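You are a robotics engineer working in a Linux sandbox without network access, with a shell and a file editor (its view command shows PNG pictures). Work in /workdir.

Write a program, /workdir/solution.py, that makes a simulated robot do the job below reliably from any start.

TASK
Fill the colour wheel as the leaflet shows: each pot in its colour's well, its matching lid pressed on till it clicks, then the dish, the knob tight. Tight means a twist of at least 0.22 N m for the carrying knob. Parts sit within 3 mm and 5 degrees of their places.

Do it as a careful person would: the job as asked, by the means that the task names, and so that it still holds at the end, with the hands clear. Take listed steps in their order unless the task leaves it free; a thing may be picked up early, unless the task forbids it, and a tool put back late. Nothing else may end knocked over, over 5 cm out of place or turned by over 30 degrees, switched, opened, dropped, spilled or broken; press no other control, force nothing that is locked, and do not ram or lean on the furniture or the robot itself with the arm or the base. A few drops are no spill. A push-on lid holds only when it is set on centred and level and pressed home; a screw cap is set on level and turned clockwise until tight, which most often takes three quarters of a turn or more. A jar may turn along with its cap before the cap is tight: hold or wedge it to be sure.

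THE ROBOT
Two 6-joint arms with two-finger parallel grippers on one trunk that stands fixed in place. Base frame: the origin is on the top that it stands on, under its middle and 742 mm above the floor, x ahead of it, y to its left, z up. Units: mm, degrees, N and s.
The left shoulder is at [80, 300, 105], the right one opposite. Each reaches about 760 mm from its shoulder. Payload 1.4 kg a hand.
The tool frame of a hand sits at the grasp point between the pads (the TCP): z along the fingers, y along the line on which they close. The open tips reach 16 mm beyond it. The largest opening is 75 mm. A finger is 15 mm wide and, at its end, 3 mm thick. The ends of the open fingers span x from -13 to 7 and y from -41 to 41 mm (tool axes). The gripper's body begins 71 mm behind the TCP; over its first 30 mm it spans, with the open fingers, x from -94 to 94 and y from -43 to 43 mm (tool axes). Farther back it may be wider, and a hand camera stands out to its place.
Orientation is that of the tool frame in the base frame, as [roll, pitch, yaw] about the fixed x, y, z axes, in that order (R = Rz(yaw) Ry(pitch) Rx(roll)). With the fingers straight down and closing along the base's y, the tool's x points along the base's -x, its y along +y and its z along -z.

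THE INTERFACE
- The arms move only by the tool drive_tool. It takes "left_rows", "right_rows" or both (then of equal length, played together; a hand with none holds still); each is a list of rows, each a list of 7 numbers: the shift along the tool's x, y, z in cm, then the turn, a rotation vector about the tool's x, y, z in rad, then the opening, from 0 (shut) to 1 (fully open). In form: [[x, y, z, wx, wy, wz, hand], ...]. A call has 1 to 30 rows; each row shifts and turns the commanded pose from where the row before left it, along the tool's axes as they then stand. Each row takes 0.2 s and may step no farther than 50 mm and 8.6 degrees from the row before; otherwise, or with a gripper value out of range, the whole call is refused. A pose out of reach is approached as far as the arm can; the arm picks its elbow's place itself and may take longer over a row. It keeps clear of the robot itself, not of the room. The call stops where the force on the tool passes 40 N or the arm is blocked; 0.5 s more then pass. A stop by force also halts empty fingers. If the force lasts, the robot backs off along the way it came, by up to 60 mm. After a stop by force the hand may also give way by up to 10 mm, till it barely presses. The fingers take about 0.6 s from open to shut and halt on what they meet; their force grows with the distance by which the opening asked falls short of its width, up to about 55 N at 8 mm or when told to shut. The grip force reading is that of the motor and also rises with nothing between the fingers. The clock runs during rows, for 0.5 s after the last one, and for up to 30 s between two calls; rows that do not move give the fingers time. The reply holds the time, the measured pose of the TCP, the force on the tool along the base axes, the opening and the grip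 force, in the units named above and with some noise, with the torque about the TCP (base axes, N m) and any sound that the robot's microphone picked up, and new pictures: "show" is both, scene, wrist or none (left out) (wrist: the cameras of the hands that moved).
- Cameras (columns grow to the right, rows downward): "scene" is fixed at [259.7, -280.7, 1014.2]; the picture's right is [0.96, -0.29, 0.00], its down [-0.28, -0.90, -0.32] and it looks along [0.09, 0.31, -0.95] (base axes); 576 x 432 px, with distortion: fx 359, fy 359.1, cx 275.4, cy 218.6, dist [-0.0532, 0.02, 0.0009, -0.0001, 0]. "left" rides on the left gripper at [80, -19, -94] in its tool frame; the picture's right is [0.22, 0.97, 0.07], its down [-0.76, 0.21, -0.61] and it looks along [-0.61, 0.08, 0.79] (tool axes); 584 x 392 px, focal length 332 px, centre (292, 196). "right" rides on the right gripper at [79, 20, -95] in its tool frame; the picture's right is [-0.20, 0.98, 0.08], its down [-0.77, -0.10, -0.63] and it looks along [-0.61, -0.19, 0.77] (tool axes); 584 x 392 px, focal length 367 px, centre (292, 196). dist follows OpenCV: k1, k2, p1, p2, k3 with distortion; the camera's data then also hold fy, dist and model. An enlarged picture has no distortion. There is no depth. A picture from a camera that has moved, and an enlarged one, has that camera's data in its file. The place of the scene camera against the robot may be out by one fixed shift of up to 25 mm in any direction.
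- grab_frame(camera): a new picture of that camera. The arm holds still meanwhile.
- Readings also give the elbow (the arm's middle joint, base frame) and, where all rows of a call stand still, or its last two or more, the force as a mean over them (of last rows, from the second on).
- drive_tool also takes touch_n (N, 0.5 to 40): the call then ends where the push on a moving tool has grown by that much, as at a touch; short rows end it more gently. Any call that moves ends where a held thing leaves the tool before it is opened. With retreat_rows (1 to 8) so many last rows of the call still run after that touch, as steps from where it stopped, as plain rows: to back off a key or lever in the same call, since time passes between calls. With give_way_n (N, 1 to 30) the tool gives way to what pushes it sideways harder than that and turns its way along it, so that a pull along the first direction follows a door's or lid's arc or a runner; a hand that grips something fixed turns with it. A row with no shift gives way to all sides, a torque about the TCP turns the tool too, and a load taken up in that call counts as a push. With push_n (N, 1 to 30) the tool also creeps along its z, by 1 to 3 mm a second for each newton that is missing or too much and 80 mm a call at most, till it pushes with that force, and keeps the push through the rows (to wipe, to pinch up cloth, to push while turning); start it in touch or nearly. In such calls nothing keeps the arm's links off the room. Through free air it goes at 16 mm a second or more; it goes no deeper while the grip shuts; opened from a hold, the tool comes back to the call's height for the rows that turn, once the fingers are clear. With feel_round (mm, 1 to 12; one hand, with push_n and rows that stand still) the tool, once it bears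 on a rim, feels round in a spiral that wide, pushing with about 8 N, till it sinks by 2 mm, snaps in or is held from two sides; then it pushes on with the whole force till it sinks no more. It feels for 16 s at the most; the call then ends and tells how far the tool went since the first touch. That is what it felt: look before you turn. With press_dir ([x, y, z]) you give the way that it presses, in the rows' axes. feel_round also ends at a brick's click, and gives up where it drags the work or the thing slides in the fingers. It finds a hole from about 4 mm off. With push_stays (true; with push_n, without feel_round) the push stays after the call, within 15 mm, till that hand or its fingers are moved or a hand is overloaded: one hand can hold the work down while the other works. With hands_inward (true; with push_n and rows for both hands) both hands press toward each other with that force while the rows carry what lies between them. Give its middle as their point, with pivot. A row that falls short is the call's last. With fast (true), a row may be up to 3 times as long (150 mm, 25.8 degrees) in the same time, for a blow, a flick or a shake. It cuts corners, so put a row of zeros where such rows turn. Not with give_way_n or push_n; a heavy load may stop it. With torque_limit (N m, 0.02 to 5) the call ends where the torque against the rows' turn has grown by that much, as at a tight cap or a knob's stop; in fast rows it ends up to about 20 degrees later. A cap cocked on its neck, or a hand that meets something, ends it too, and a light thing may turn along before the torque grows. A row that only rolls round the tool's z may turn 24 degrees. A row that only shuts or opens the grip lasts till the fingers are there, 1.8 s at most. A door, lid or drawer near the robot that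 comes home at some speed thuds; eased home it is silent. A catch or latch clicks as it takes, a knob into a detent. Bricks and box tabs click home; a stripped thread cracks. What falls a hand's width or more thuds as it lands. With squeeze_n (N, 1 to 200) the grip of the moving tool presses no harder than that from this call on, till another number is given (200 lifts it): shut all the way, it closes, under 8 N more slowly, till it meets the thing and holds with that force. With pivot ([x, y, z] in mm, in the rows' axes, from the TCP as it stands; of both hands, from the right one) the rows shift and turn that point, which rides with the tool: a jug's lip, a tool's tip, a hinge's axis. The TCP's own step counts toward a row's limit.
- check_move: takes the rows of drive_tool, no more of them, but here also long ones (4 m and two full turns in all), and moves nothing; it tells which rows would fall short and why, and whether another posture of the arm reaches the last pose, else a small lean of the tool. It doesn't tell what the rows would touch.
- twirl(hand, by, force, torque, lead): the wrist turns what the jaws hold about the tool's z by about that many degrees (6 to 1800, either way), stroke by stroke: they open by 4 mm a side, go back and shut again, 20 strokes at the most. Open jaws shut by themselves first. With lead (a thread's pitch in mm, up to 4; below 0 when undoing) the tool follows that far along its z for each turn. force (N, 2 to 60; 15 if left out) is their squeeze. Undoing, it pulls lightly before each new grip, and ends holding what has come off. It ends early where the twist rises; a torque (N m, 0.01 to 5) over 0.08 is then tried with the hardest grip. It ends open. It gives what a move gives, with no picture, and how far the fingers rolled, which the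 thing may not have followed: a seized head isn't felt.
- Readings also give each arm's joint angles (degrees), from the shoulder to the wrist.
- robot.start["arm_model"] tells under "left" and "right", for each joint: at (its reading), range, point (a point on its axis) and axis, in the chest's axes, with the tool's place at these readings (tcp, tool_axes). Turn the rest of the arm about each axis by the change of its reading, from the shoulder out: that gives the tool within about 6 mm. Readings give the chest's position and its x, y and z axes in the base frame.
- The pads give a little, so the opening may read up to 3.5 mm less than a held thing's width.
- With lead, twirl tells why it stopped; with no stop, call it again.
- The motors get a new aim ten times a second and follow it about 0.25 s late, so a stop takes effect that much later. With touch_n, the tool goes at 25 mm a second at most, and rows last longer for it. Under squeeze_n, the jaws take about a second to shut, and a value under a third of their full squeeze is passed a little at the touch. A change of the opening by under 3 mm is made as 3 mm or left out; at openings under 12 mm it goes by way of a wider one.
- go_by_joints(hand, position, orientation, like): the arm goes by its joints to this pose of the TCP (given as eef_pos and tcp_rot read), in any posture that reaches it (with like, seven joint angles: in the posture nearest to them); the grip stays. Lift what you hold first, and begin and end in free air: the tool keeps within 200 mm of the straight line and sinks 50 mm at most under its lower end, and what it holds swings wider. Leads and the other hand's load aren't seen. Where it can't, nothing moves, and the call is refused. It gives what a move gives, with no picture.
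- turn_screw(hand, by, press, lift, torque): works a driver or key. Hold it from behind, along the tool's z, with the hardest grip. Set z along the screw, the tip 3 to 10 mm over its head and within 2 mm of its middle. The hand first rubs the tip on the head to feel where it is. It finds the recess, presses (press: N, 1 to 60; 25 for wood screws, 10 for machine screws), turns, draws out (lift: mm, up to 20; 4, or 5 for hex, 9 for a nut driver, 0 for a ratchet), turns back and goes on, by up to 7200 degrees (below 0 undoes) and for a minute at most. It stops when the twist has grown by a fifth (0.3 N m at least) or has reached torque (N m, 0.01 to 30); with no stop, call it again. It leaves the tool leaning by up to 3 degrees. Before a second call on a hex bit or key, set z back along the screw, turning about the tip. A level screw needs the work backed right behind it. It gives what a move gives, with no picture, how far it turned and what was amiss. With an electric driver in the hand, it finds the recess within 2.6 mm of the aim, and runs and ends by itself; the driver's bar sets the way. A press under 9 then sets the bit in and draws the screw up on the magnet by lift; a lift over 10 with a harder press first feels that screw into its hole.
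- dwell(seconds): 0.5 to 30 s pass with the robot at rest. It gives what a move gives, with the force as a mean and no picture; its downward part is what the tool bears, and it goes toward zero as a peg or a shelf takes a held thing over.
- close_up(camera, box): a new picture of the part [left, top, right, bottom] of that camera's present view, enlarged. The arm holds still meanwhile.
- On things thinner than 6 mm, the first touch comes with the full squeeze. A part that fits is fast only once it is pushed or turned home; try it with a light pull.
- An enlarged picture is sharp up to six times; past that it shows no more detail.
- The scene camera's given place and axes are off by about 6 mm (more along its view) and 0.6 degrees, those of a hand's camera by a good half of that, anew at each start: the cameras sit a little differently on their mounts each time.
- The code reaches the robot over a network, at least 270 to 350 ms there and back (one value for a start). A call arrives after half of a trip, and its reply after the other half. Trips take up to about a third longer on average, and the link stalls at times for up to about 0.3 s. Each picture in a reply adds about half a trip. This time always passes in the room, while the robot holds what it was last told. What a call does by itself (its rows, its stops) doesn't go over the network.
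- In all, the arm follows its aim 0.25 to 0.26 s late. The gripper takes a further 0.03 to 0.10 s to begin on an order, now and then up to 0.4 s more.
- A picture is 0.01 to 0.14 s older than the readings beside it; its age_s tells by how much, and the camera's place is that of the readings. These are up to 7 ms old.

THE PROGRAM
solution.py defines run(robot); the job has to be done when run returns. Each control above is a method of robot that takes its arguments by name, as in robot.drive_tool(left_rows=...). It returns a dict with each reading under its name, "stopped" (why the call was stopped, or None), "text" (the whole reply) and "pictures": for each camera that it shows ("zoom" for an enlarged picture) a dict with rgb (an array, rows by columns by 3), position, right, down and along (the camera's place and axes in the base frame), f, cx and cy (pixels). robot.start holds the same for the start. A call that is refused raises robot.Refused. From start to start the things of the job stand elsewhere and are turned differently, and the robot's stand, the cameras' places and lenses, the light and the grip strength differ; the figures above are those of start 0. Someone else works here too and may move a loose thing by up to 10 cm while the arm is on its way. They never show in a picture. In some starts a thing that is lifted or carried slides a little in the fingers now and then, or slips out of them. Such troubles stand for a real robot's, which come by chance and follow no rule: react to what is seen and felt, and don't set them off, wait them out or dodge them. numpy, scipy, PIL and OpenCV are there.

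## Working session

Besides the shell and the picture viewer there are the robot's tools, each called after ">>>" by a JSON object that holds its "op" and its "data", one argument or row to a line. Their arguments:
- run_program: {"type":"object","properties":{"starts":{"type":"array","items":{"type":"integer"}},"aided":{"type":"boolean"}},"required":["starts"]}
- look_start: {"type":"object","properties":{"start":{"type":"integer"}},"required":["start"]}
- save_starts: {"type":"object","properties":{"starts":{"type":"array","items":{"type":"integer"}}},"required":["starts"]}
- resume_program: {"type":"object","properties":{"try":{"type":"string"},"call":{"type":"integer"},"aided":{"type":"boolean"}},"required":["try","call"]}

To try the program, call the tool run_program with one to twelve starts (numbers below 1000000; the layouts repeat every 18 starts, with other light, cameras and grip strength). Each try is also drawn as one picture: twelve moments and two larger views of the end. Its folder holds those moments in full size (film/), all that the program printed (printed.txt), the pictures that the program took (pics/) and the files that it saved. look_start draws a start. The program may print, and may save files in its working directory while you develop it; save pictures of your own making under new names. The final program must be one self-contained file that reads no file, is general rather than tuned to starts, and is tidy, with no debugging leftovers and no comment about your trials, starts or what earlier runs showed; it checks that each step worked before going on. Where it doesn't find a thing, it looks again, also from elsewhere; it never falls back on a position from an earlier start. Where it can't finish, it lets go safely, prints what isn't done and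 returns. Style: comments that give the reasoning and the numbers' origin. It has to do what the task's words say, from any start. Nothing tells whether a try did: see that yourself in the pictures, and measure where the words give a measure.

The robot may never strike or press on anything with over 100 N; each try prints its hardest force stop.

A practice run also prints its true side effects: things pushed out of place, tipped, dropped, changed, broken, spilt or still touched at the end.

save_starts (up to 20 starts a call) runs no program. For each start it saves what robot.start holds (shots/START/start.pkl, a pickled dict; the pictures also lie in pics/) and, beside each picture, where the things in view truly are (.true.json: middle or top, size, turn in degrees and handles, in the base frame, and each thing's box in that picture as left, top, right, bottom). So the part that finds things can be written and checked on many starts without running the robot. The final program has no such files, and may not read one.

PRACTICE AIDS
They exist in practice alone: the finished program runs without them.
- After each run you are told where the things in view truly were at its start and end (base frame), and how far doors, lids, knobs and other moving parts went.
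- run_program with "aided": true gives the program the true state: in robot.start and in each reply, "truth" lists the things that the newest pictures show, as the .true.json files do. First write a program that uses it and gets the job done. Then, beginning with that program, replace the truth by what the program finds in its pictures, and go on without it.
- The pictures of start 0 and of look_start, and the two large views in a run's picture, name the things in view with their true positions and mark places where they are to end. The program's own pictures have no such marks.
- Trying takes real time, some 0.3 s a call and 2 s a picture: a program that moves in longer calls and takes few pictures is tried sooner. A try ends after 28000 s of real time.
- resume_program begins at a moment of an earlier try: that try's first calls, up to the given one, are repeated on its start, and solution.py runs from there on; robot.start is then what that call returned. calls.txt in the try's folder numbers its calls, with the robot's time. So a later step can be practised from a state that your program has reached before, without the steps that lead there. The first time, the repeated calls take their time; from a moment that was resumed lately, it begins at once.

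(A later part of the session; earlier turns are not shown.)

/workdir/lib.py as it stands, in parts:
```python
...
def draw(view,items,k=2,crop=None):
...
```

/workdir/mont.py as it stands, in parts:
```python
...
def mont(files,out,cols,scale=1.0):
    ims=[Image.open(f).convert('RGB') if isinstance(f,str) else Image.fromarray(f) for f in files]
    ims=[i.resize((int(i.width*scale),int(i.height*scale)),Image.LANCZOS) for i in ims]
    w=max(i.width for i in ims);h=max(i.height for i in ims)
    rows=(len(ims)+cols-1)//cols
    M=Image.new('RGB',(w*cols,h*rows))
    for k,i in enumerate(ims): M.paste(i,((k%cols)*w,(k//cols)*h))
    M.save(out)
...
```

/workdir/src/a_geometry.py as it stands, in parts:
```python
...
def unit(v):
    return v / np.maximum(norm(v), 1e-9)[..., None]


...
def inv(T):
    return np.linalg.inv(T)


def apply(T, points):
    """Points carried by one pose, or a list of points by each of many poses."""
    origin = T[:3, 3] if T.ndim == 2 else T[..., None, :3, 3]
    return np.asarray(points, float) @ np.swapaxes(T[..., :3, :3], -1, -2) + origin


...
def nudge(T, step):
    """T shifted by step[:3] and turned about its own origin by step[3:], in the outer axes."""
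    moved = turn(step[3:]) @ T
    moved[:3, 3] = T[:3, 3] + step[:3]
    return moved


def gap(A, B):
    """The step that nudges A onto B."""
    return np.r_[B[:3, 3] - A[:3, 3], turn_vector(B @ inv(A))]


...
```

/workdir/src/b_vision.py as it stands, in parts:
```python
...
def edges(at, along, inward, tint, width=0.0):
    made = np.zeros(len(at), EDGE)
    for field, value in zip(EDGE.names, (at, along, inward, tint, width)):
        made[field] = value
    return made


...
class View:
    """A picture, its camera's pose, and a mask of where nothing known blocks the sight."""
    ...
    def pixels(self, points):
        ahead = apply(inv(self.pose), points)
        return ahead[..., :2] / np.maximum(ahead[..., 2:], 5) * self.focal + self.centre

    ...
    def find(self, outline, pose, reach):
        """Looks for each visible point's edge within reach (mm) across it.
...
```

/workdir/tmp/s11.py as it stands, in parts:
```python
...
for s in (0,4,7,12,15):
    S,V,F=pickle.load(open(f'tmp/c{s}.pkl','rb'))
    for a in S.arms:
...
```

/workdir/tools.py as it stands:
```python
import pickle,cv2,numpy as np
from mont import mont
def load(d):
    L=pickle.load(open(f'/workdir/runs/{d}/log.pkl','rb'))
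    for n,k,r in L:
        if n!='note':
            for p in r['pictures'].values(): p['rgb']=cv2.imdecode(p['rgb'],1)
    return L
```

View /workdir/tmp/a.png

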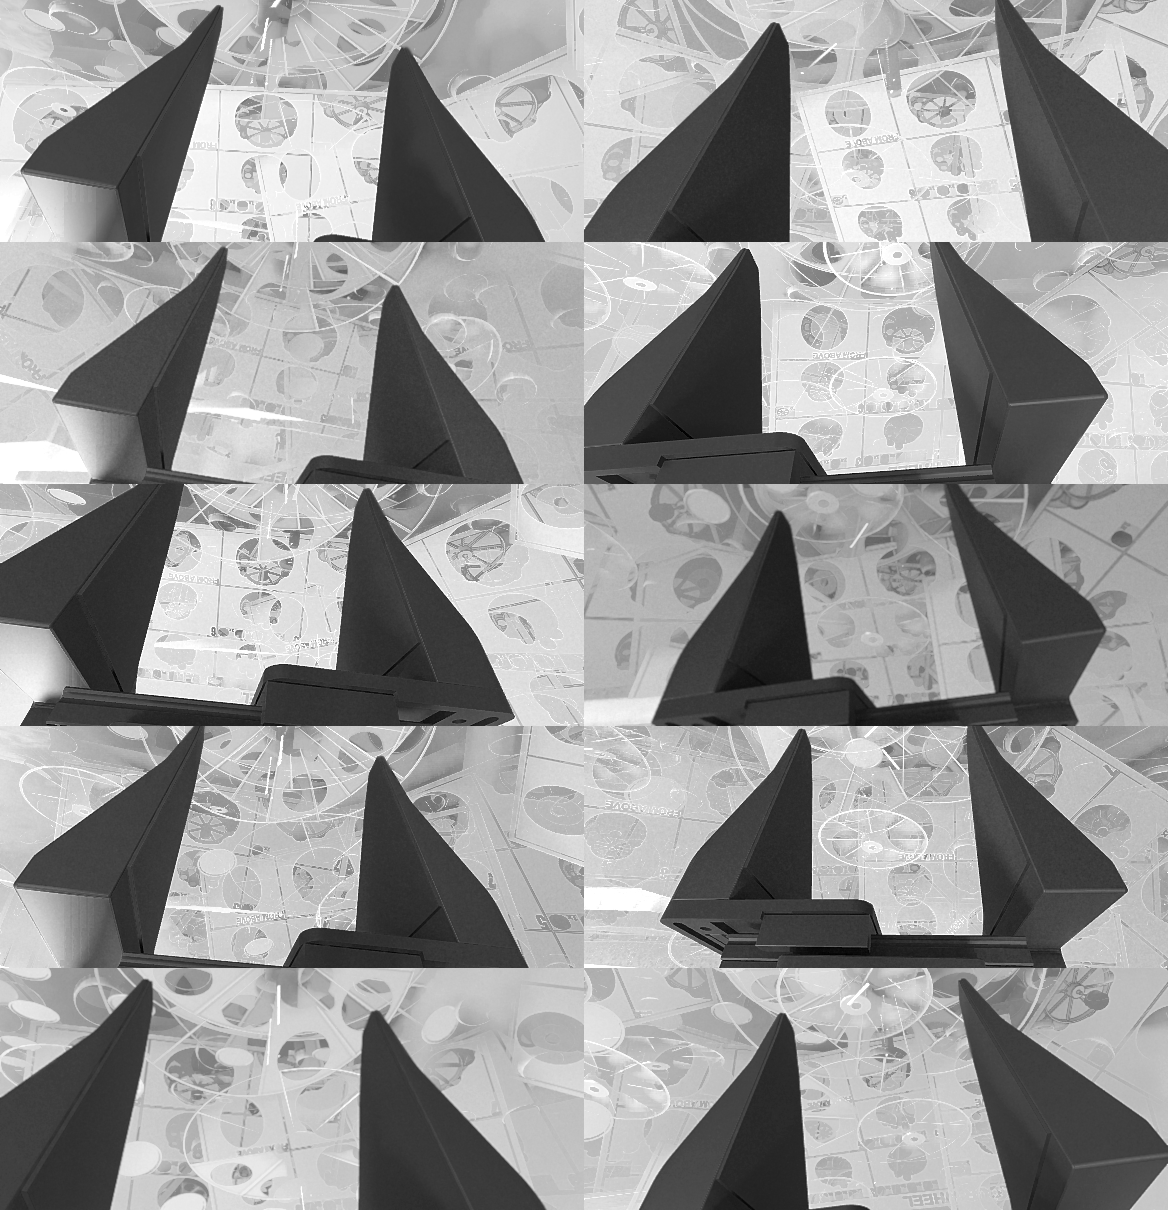

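```bash
cd /workdir && cat > tmp/s12.py <<'E'
from lib import *
if not os.path.exists('tmp/M.pkl'):
    M=[]
    for s in range(18):
        S,V,F=pickle.load(open(f'tmp/c{s}.pkl','rb'))
        for a in S.arms:
            vs=[v for v in V if v.arm is a];m=np.max([v.rgb for v in vs],0)
            M.append((s,a.side,dict(rgb=m,f=vs[0].focal,cx=vs[0].centre[0]+.5,cy=vs[0].centre[1]+.5),a.bracket,a.camera))
    pickle.dump(M,open('tmp/M.pkl','wb'))
M=pickle.load(open('tmp/M.pkl','rb'))
def knots(p): return np.array([(p[0],0,-13),(p[1],0,p[2]),(p[3],0,16),(6,0,16),(6,p[4],16),(7,p[5],0),(7,p[6],p[7]),(7,p[8],-35)])
p=np.array([-33,-13,8,-2,3,6,10,-18,19.]);N=[6,4,3,2,8,8,8]
def pts(p):
    K=knots(p);at=np.concatenate([a+(b-a)*((np.arange(n)+1)/(n+1))[:,None] for a,b,n in zip(K,K[1:],N)]);al=np.repeat(unit(np.diff(K,axis=0)),N,0)
    inw=np.repeat([Y,Y,Y,-Z,-Y,-Y,-Y],N,0);at=at+37.5*Y;m=[1,-1,1]
    return edges(np.r_[at,at*m],np.r_[al,al*m],np.r_[inw,inw*m],-WHITE)
for it in range(4):
    o=pts(p);obs=[];outs=[];G=[]
    for s,side,pic,B,C in M:
        v=View(pic,B,1);v.rgb=np.repeat(np.minimum(v.rgb.max(-1,keepdims=True),130),3,2)
        T,met,seen=fit(lambda e:o,[v],np.eye(4),[8,8,8,.3,.3,.3],12);at,px,n,ok=v.find(o,T,.8)
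        if len(at)==len(o): obs.append((v,T,px,n,ok))
        G.append(np.r_[gap(B,inv(T)@B),met,seen,gap(B,C)[:3]])
        if it==3: print(s,side,G[-1].round(1));outs.append(draw(v,[apply(T,o['at'])],2)[200:650,150:1050])
    print(p,np.mean(G,0),np.std(G,0))
    def res(x):
        at=pts(x[:9])['at'];r=[(x[:9]-p)/10]
        for (v,T,px,n,ok),d in zip(obs,x[9:].reshape(-1,6)):
            U=nudge(T,d);r+=[ok*((v.pixels(apply(U,at))-px)*n).sum(1),gap(v.pose,inv(U)@v.pose)/[4,4,4,.3,.3,.3]]
        return np.concatenate(r)
    q=least_squares(res,np.r_[p,np.zeros(6*len(obs))],loss='soft_l1',max_nfev=5);p=q.x[:9];print('rms',q.fun.std())
mont(outs[:4],'tmp/a.png',2,.8)
E
./py tmp/s12.py
```

```text
[-33. -13.   8.  -2.   3.   6.  10. -18.  19.] [ 0.49  0.31  3.14 -0.06 -0.21  0.06 47.03 77.97  0.3   0.29  0.33] [3.45 2.51 3.48 0.18 0.09 0.11 3.05 0.16 2.57 1.8  1.87]
rms 0.4795178807899568
[-28.78 -10.8    7.72  -5.01   2.97   4.96   8.48 -15.25  17.17] [-0.44  0.29  2.38 -0.06 -0.12  0.05 73.61 78.    0.3   0.29  0.33] [3.37 2.53 3.56 0.17 0.14 0.12 2.   0.   2.57 1.8  1.87]
rms 0.35754184689209334
[-27.13  -8.02  13.3   -4.59   2.69   4.68   7.13 -12.6   16.51] [-1.07  0.29  2.34 -0.06 -0.    0.05 77.22 78.    0.3   0.29  0.33] [3.33 2.52 3.57 0.18 0.14 0.14 0.92 0.   2.57 1.8  1.87]
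rms 0.33362388279635985
0 left [ 0.6  1.3 -0.7 -0.1 -0.1  0.1 77.  78.   2.   0.9 -1.4]
0 right [-6.2  0.3  7.1 -0.3  0.   0.1 78.  78.  -3.3  1.4  2.2]
1 left [-0.1  0.2 -4.1 -0.3 -0.1  0.3 76.  78.  -0.4  0.2 -0.3]
1 right [-1.1 -3.   1.6 -0.2  0.1  0.1 78.  78.  -0.7 -2.3  0.3]
2 left [ 5.7 -2.  -1.8  0.1  0.1 -0.  77.  78.   3.1 -1.4 -0. ]
2 right [ 1.4  2.1 -3.2 -0.1  0.1 -0.1 75.  78.  -0.4  1.6  0.4]
3 left [-3.4 -0.8  1.5  0.1 -0.  -0.  78.  78.   1.3  0.4  2.6]
3 right [-8.1 -2.1  0.   0.  -0.2  0.  78.  78.  -3.6 -1.3 -1.6]
4 left [ 0.1  1.3  2.4  0.1  0.1 -0.  77.  78.   0.8  0.5 -1.2]
4 right [-6.7  0.9  0.9 -0.2 -0.1  0.1 76.  78.  -4.3  1.1 -0.5]
5 left [-4.1  3.5  5.7 -0.3  0.2  0.4 77.  78.  -0.3  2.6  0.5]
5 right [-0.3 -1.2  6.3 -0.3  0.   0.2 76.  78.   1.9  0.1  0.4]
6 left [-0.4  2.3  1.7  0.1  0.1 -0.1 78.  78.  -0.4  1.6  0.8]
6 right [ 0.3 -2.  -3.1 -0.4  0.   0.2 78.  78.  -0.3 -0.9 -1.4]
7 left [-6.7  4.7  5.3 -0.3 -0.3  0.1 78.  78.  -4.9  3.7 -0.1]
7 right [ 2.9  2.5  3.6 -0.1  0.  -0.1 75.  78.   4.7  2.5  0.2]
8 left [-3.4  1.8  3.4  0.1 -0.2 -0.  77.  78.  -1.5  1.  -0.2]
8 right [-0.5  1.2  1.1 -0.3  0.   0.2 78.  78.   0.7  1.6  0.5]
9 left [ 1.   5.1  0.4  0.  -0.1  0.1 78.  78.   1.2  3.4 -1.6]
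9 right [-0.8  2.9  5.2 -0.  -0.1 -0.1 78.  78.   0.2  2.6  1.2]
10 left [ 4.6  1.  -0.6  0.2  0.2 -0.1 77.  78.   5.1  0.1 -2.2]
10 right [-2.  -0.8  0.3 -0.1  0.2 -0.1 78.  78.  -1.9  0.6  4.6]
11 left [-3.  -0.5  2.4  0.1  0.1  0.  78.  78.  -0.1 -1.2 -0.6]
11 right [-4.6 -2.6  7.6 -0.1 -0.2  0.1 78.  78.  -1.3 -1.6 -0. ]
12 left [ 3.  -0.2 -1.3 -0.3  0.1  0.2 78.  78.   2.4  0.5 -1.7]
12 right [-0.  -7.8  1.9  0.  -0.1 -0.  78.  78.  -0.6 -5.6  1. ]
13 left [-0.  -1.8  1.2  0.1 -0.1 -0.  78.  78.  -0.1 -1.7  0.6]
13 right [-1.6 -1.4  3.  -0.2  0.   0.2 78.  78.  -0.5 -1.2 -0.3]
14 left [-3.4 -1.7  2.8 -0.1 -0.   0.2 76.  78.  -0.5  0.2  0. ]
14 right [-0.1  4.2  0.3 -0.  -0.2  0.1 76.  78.   0.9  1.3 -0.6]
15 left [-2.4 -0.4  8.5  0.1 -0.3 -0.  78.  78.  -1.2 -0.9  1.7]
15 right [ 0.4  0.1  4.4 -0.   0.  -0.1 78.  78.   2.   0.7  0.2]
16 left [ 5.3  0.6 -2.4  0.2  0.1  0.  78.  78.   6.5 -0.5 -2.8]
16 right [-4.7  1.5  5.7  0.2  0.1 -0.3 77.  78.  -1.7 -0.3  6.3]
17 left [ 3.8  3.3  4.7  0.1  0.3 -0.2 78.  78.   6.2  2.5  0.2]
17 right [-2.7 -2.3 12.4 -0.1  0.   0.1 78.  78.  -0.1 -1.6  4.7]
[-27.63  -9.69  10.98  -4.26   2.64   4.76   6.92 -11.92  16.52] [-1.04  0.29  2.34 -0.06 -0.    0.05 77.36 78.    0.3   0.29  0.33] [3.33 2.52 3.56 0.18 0.14 0.13 0.92 0.   2.57 1.8  1.87]
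rms 0.33662935021958856
```

View /workdir/tmp/a.png

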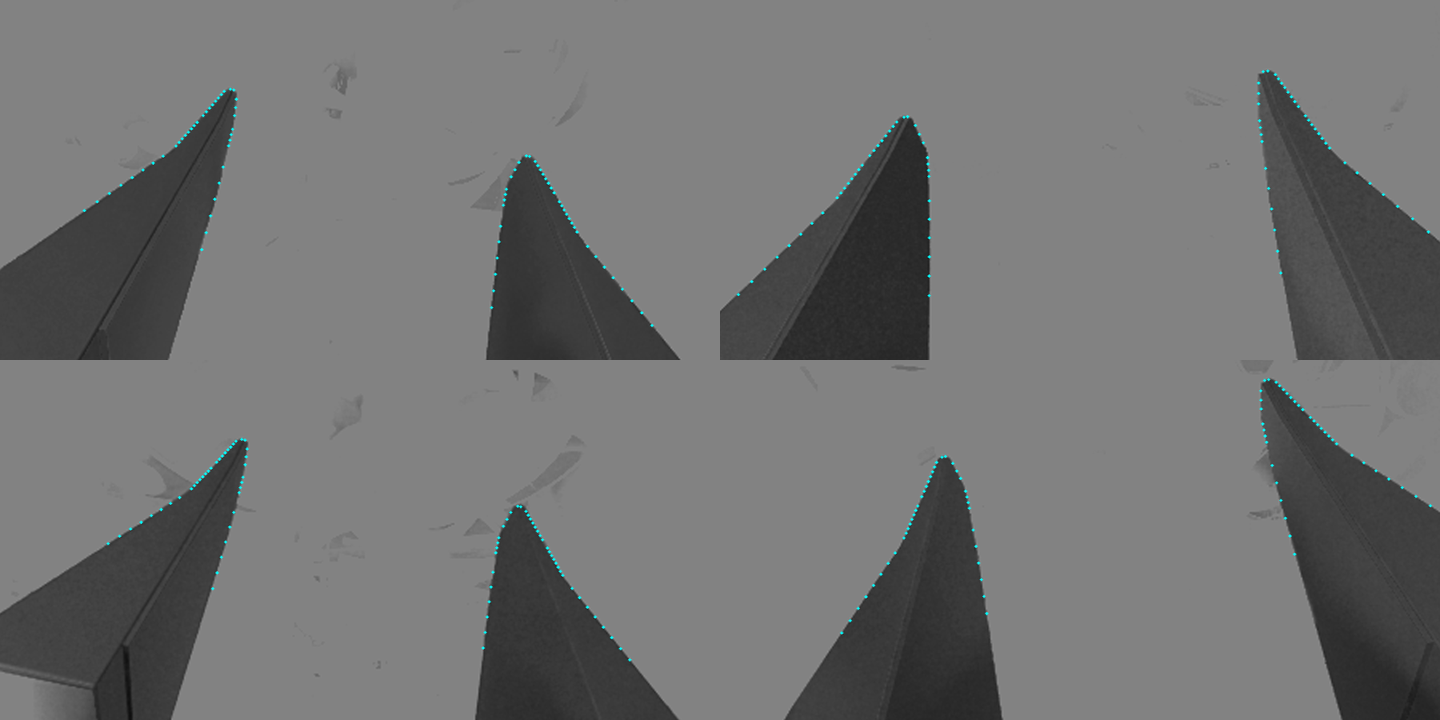

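```bash
cd /workdir
cat > tmp/s13.py <<'E'
from lib import *
outs=[]
for s in (0,4,9):
    S,V,F=pickle.load(open(f'tmp/c{s}.pkl','rb'))
    for v in (V[1],V[6]):
        P=np.array([[x,y,-11] for x in(210,260,310) for y in range(-300,301,10)],float)
        outs.append(draw(v,[P],1))
mont(outs,'tmp/a.png',2)
E
./py tmp/s13.py; ls runs/013_start10/film; grep -ih "leaflet" shots/*/pics/*.true.json | head -3 | cut -c1-300
```

```text
00_0s.png
01_7s.png
02_15s.png
03_26s.png
04_35s.png
05_43s.png
06_57s.png
07_64s.png
08_71s.png
09_81s.png
10_89s.png
11_92s.png
```

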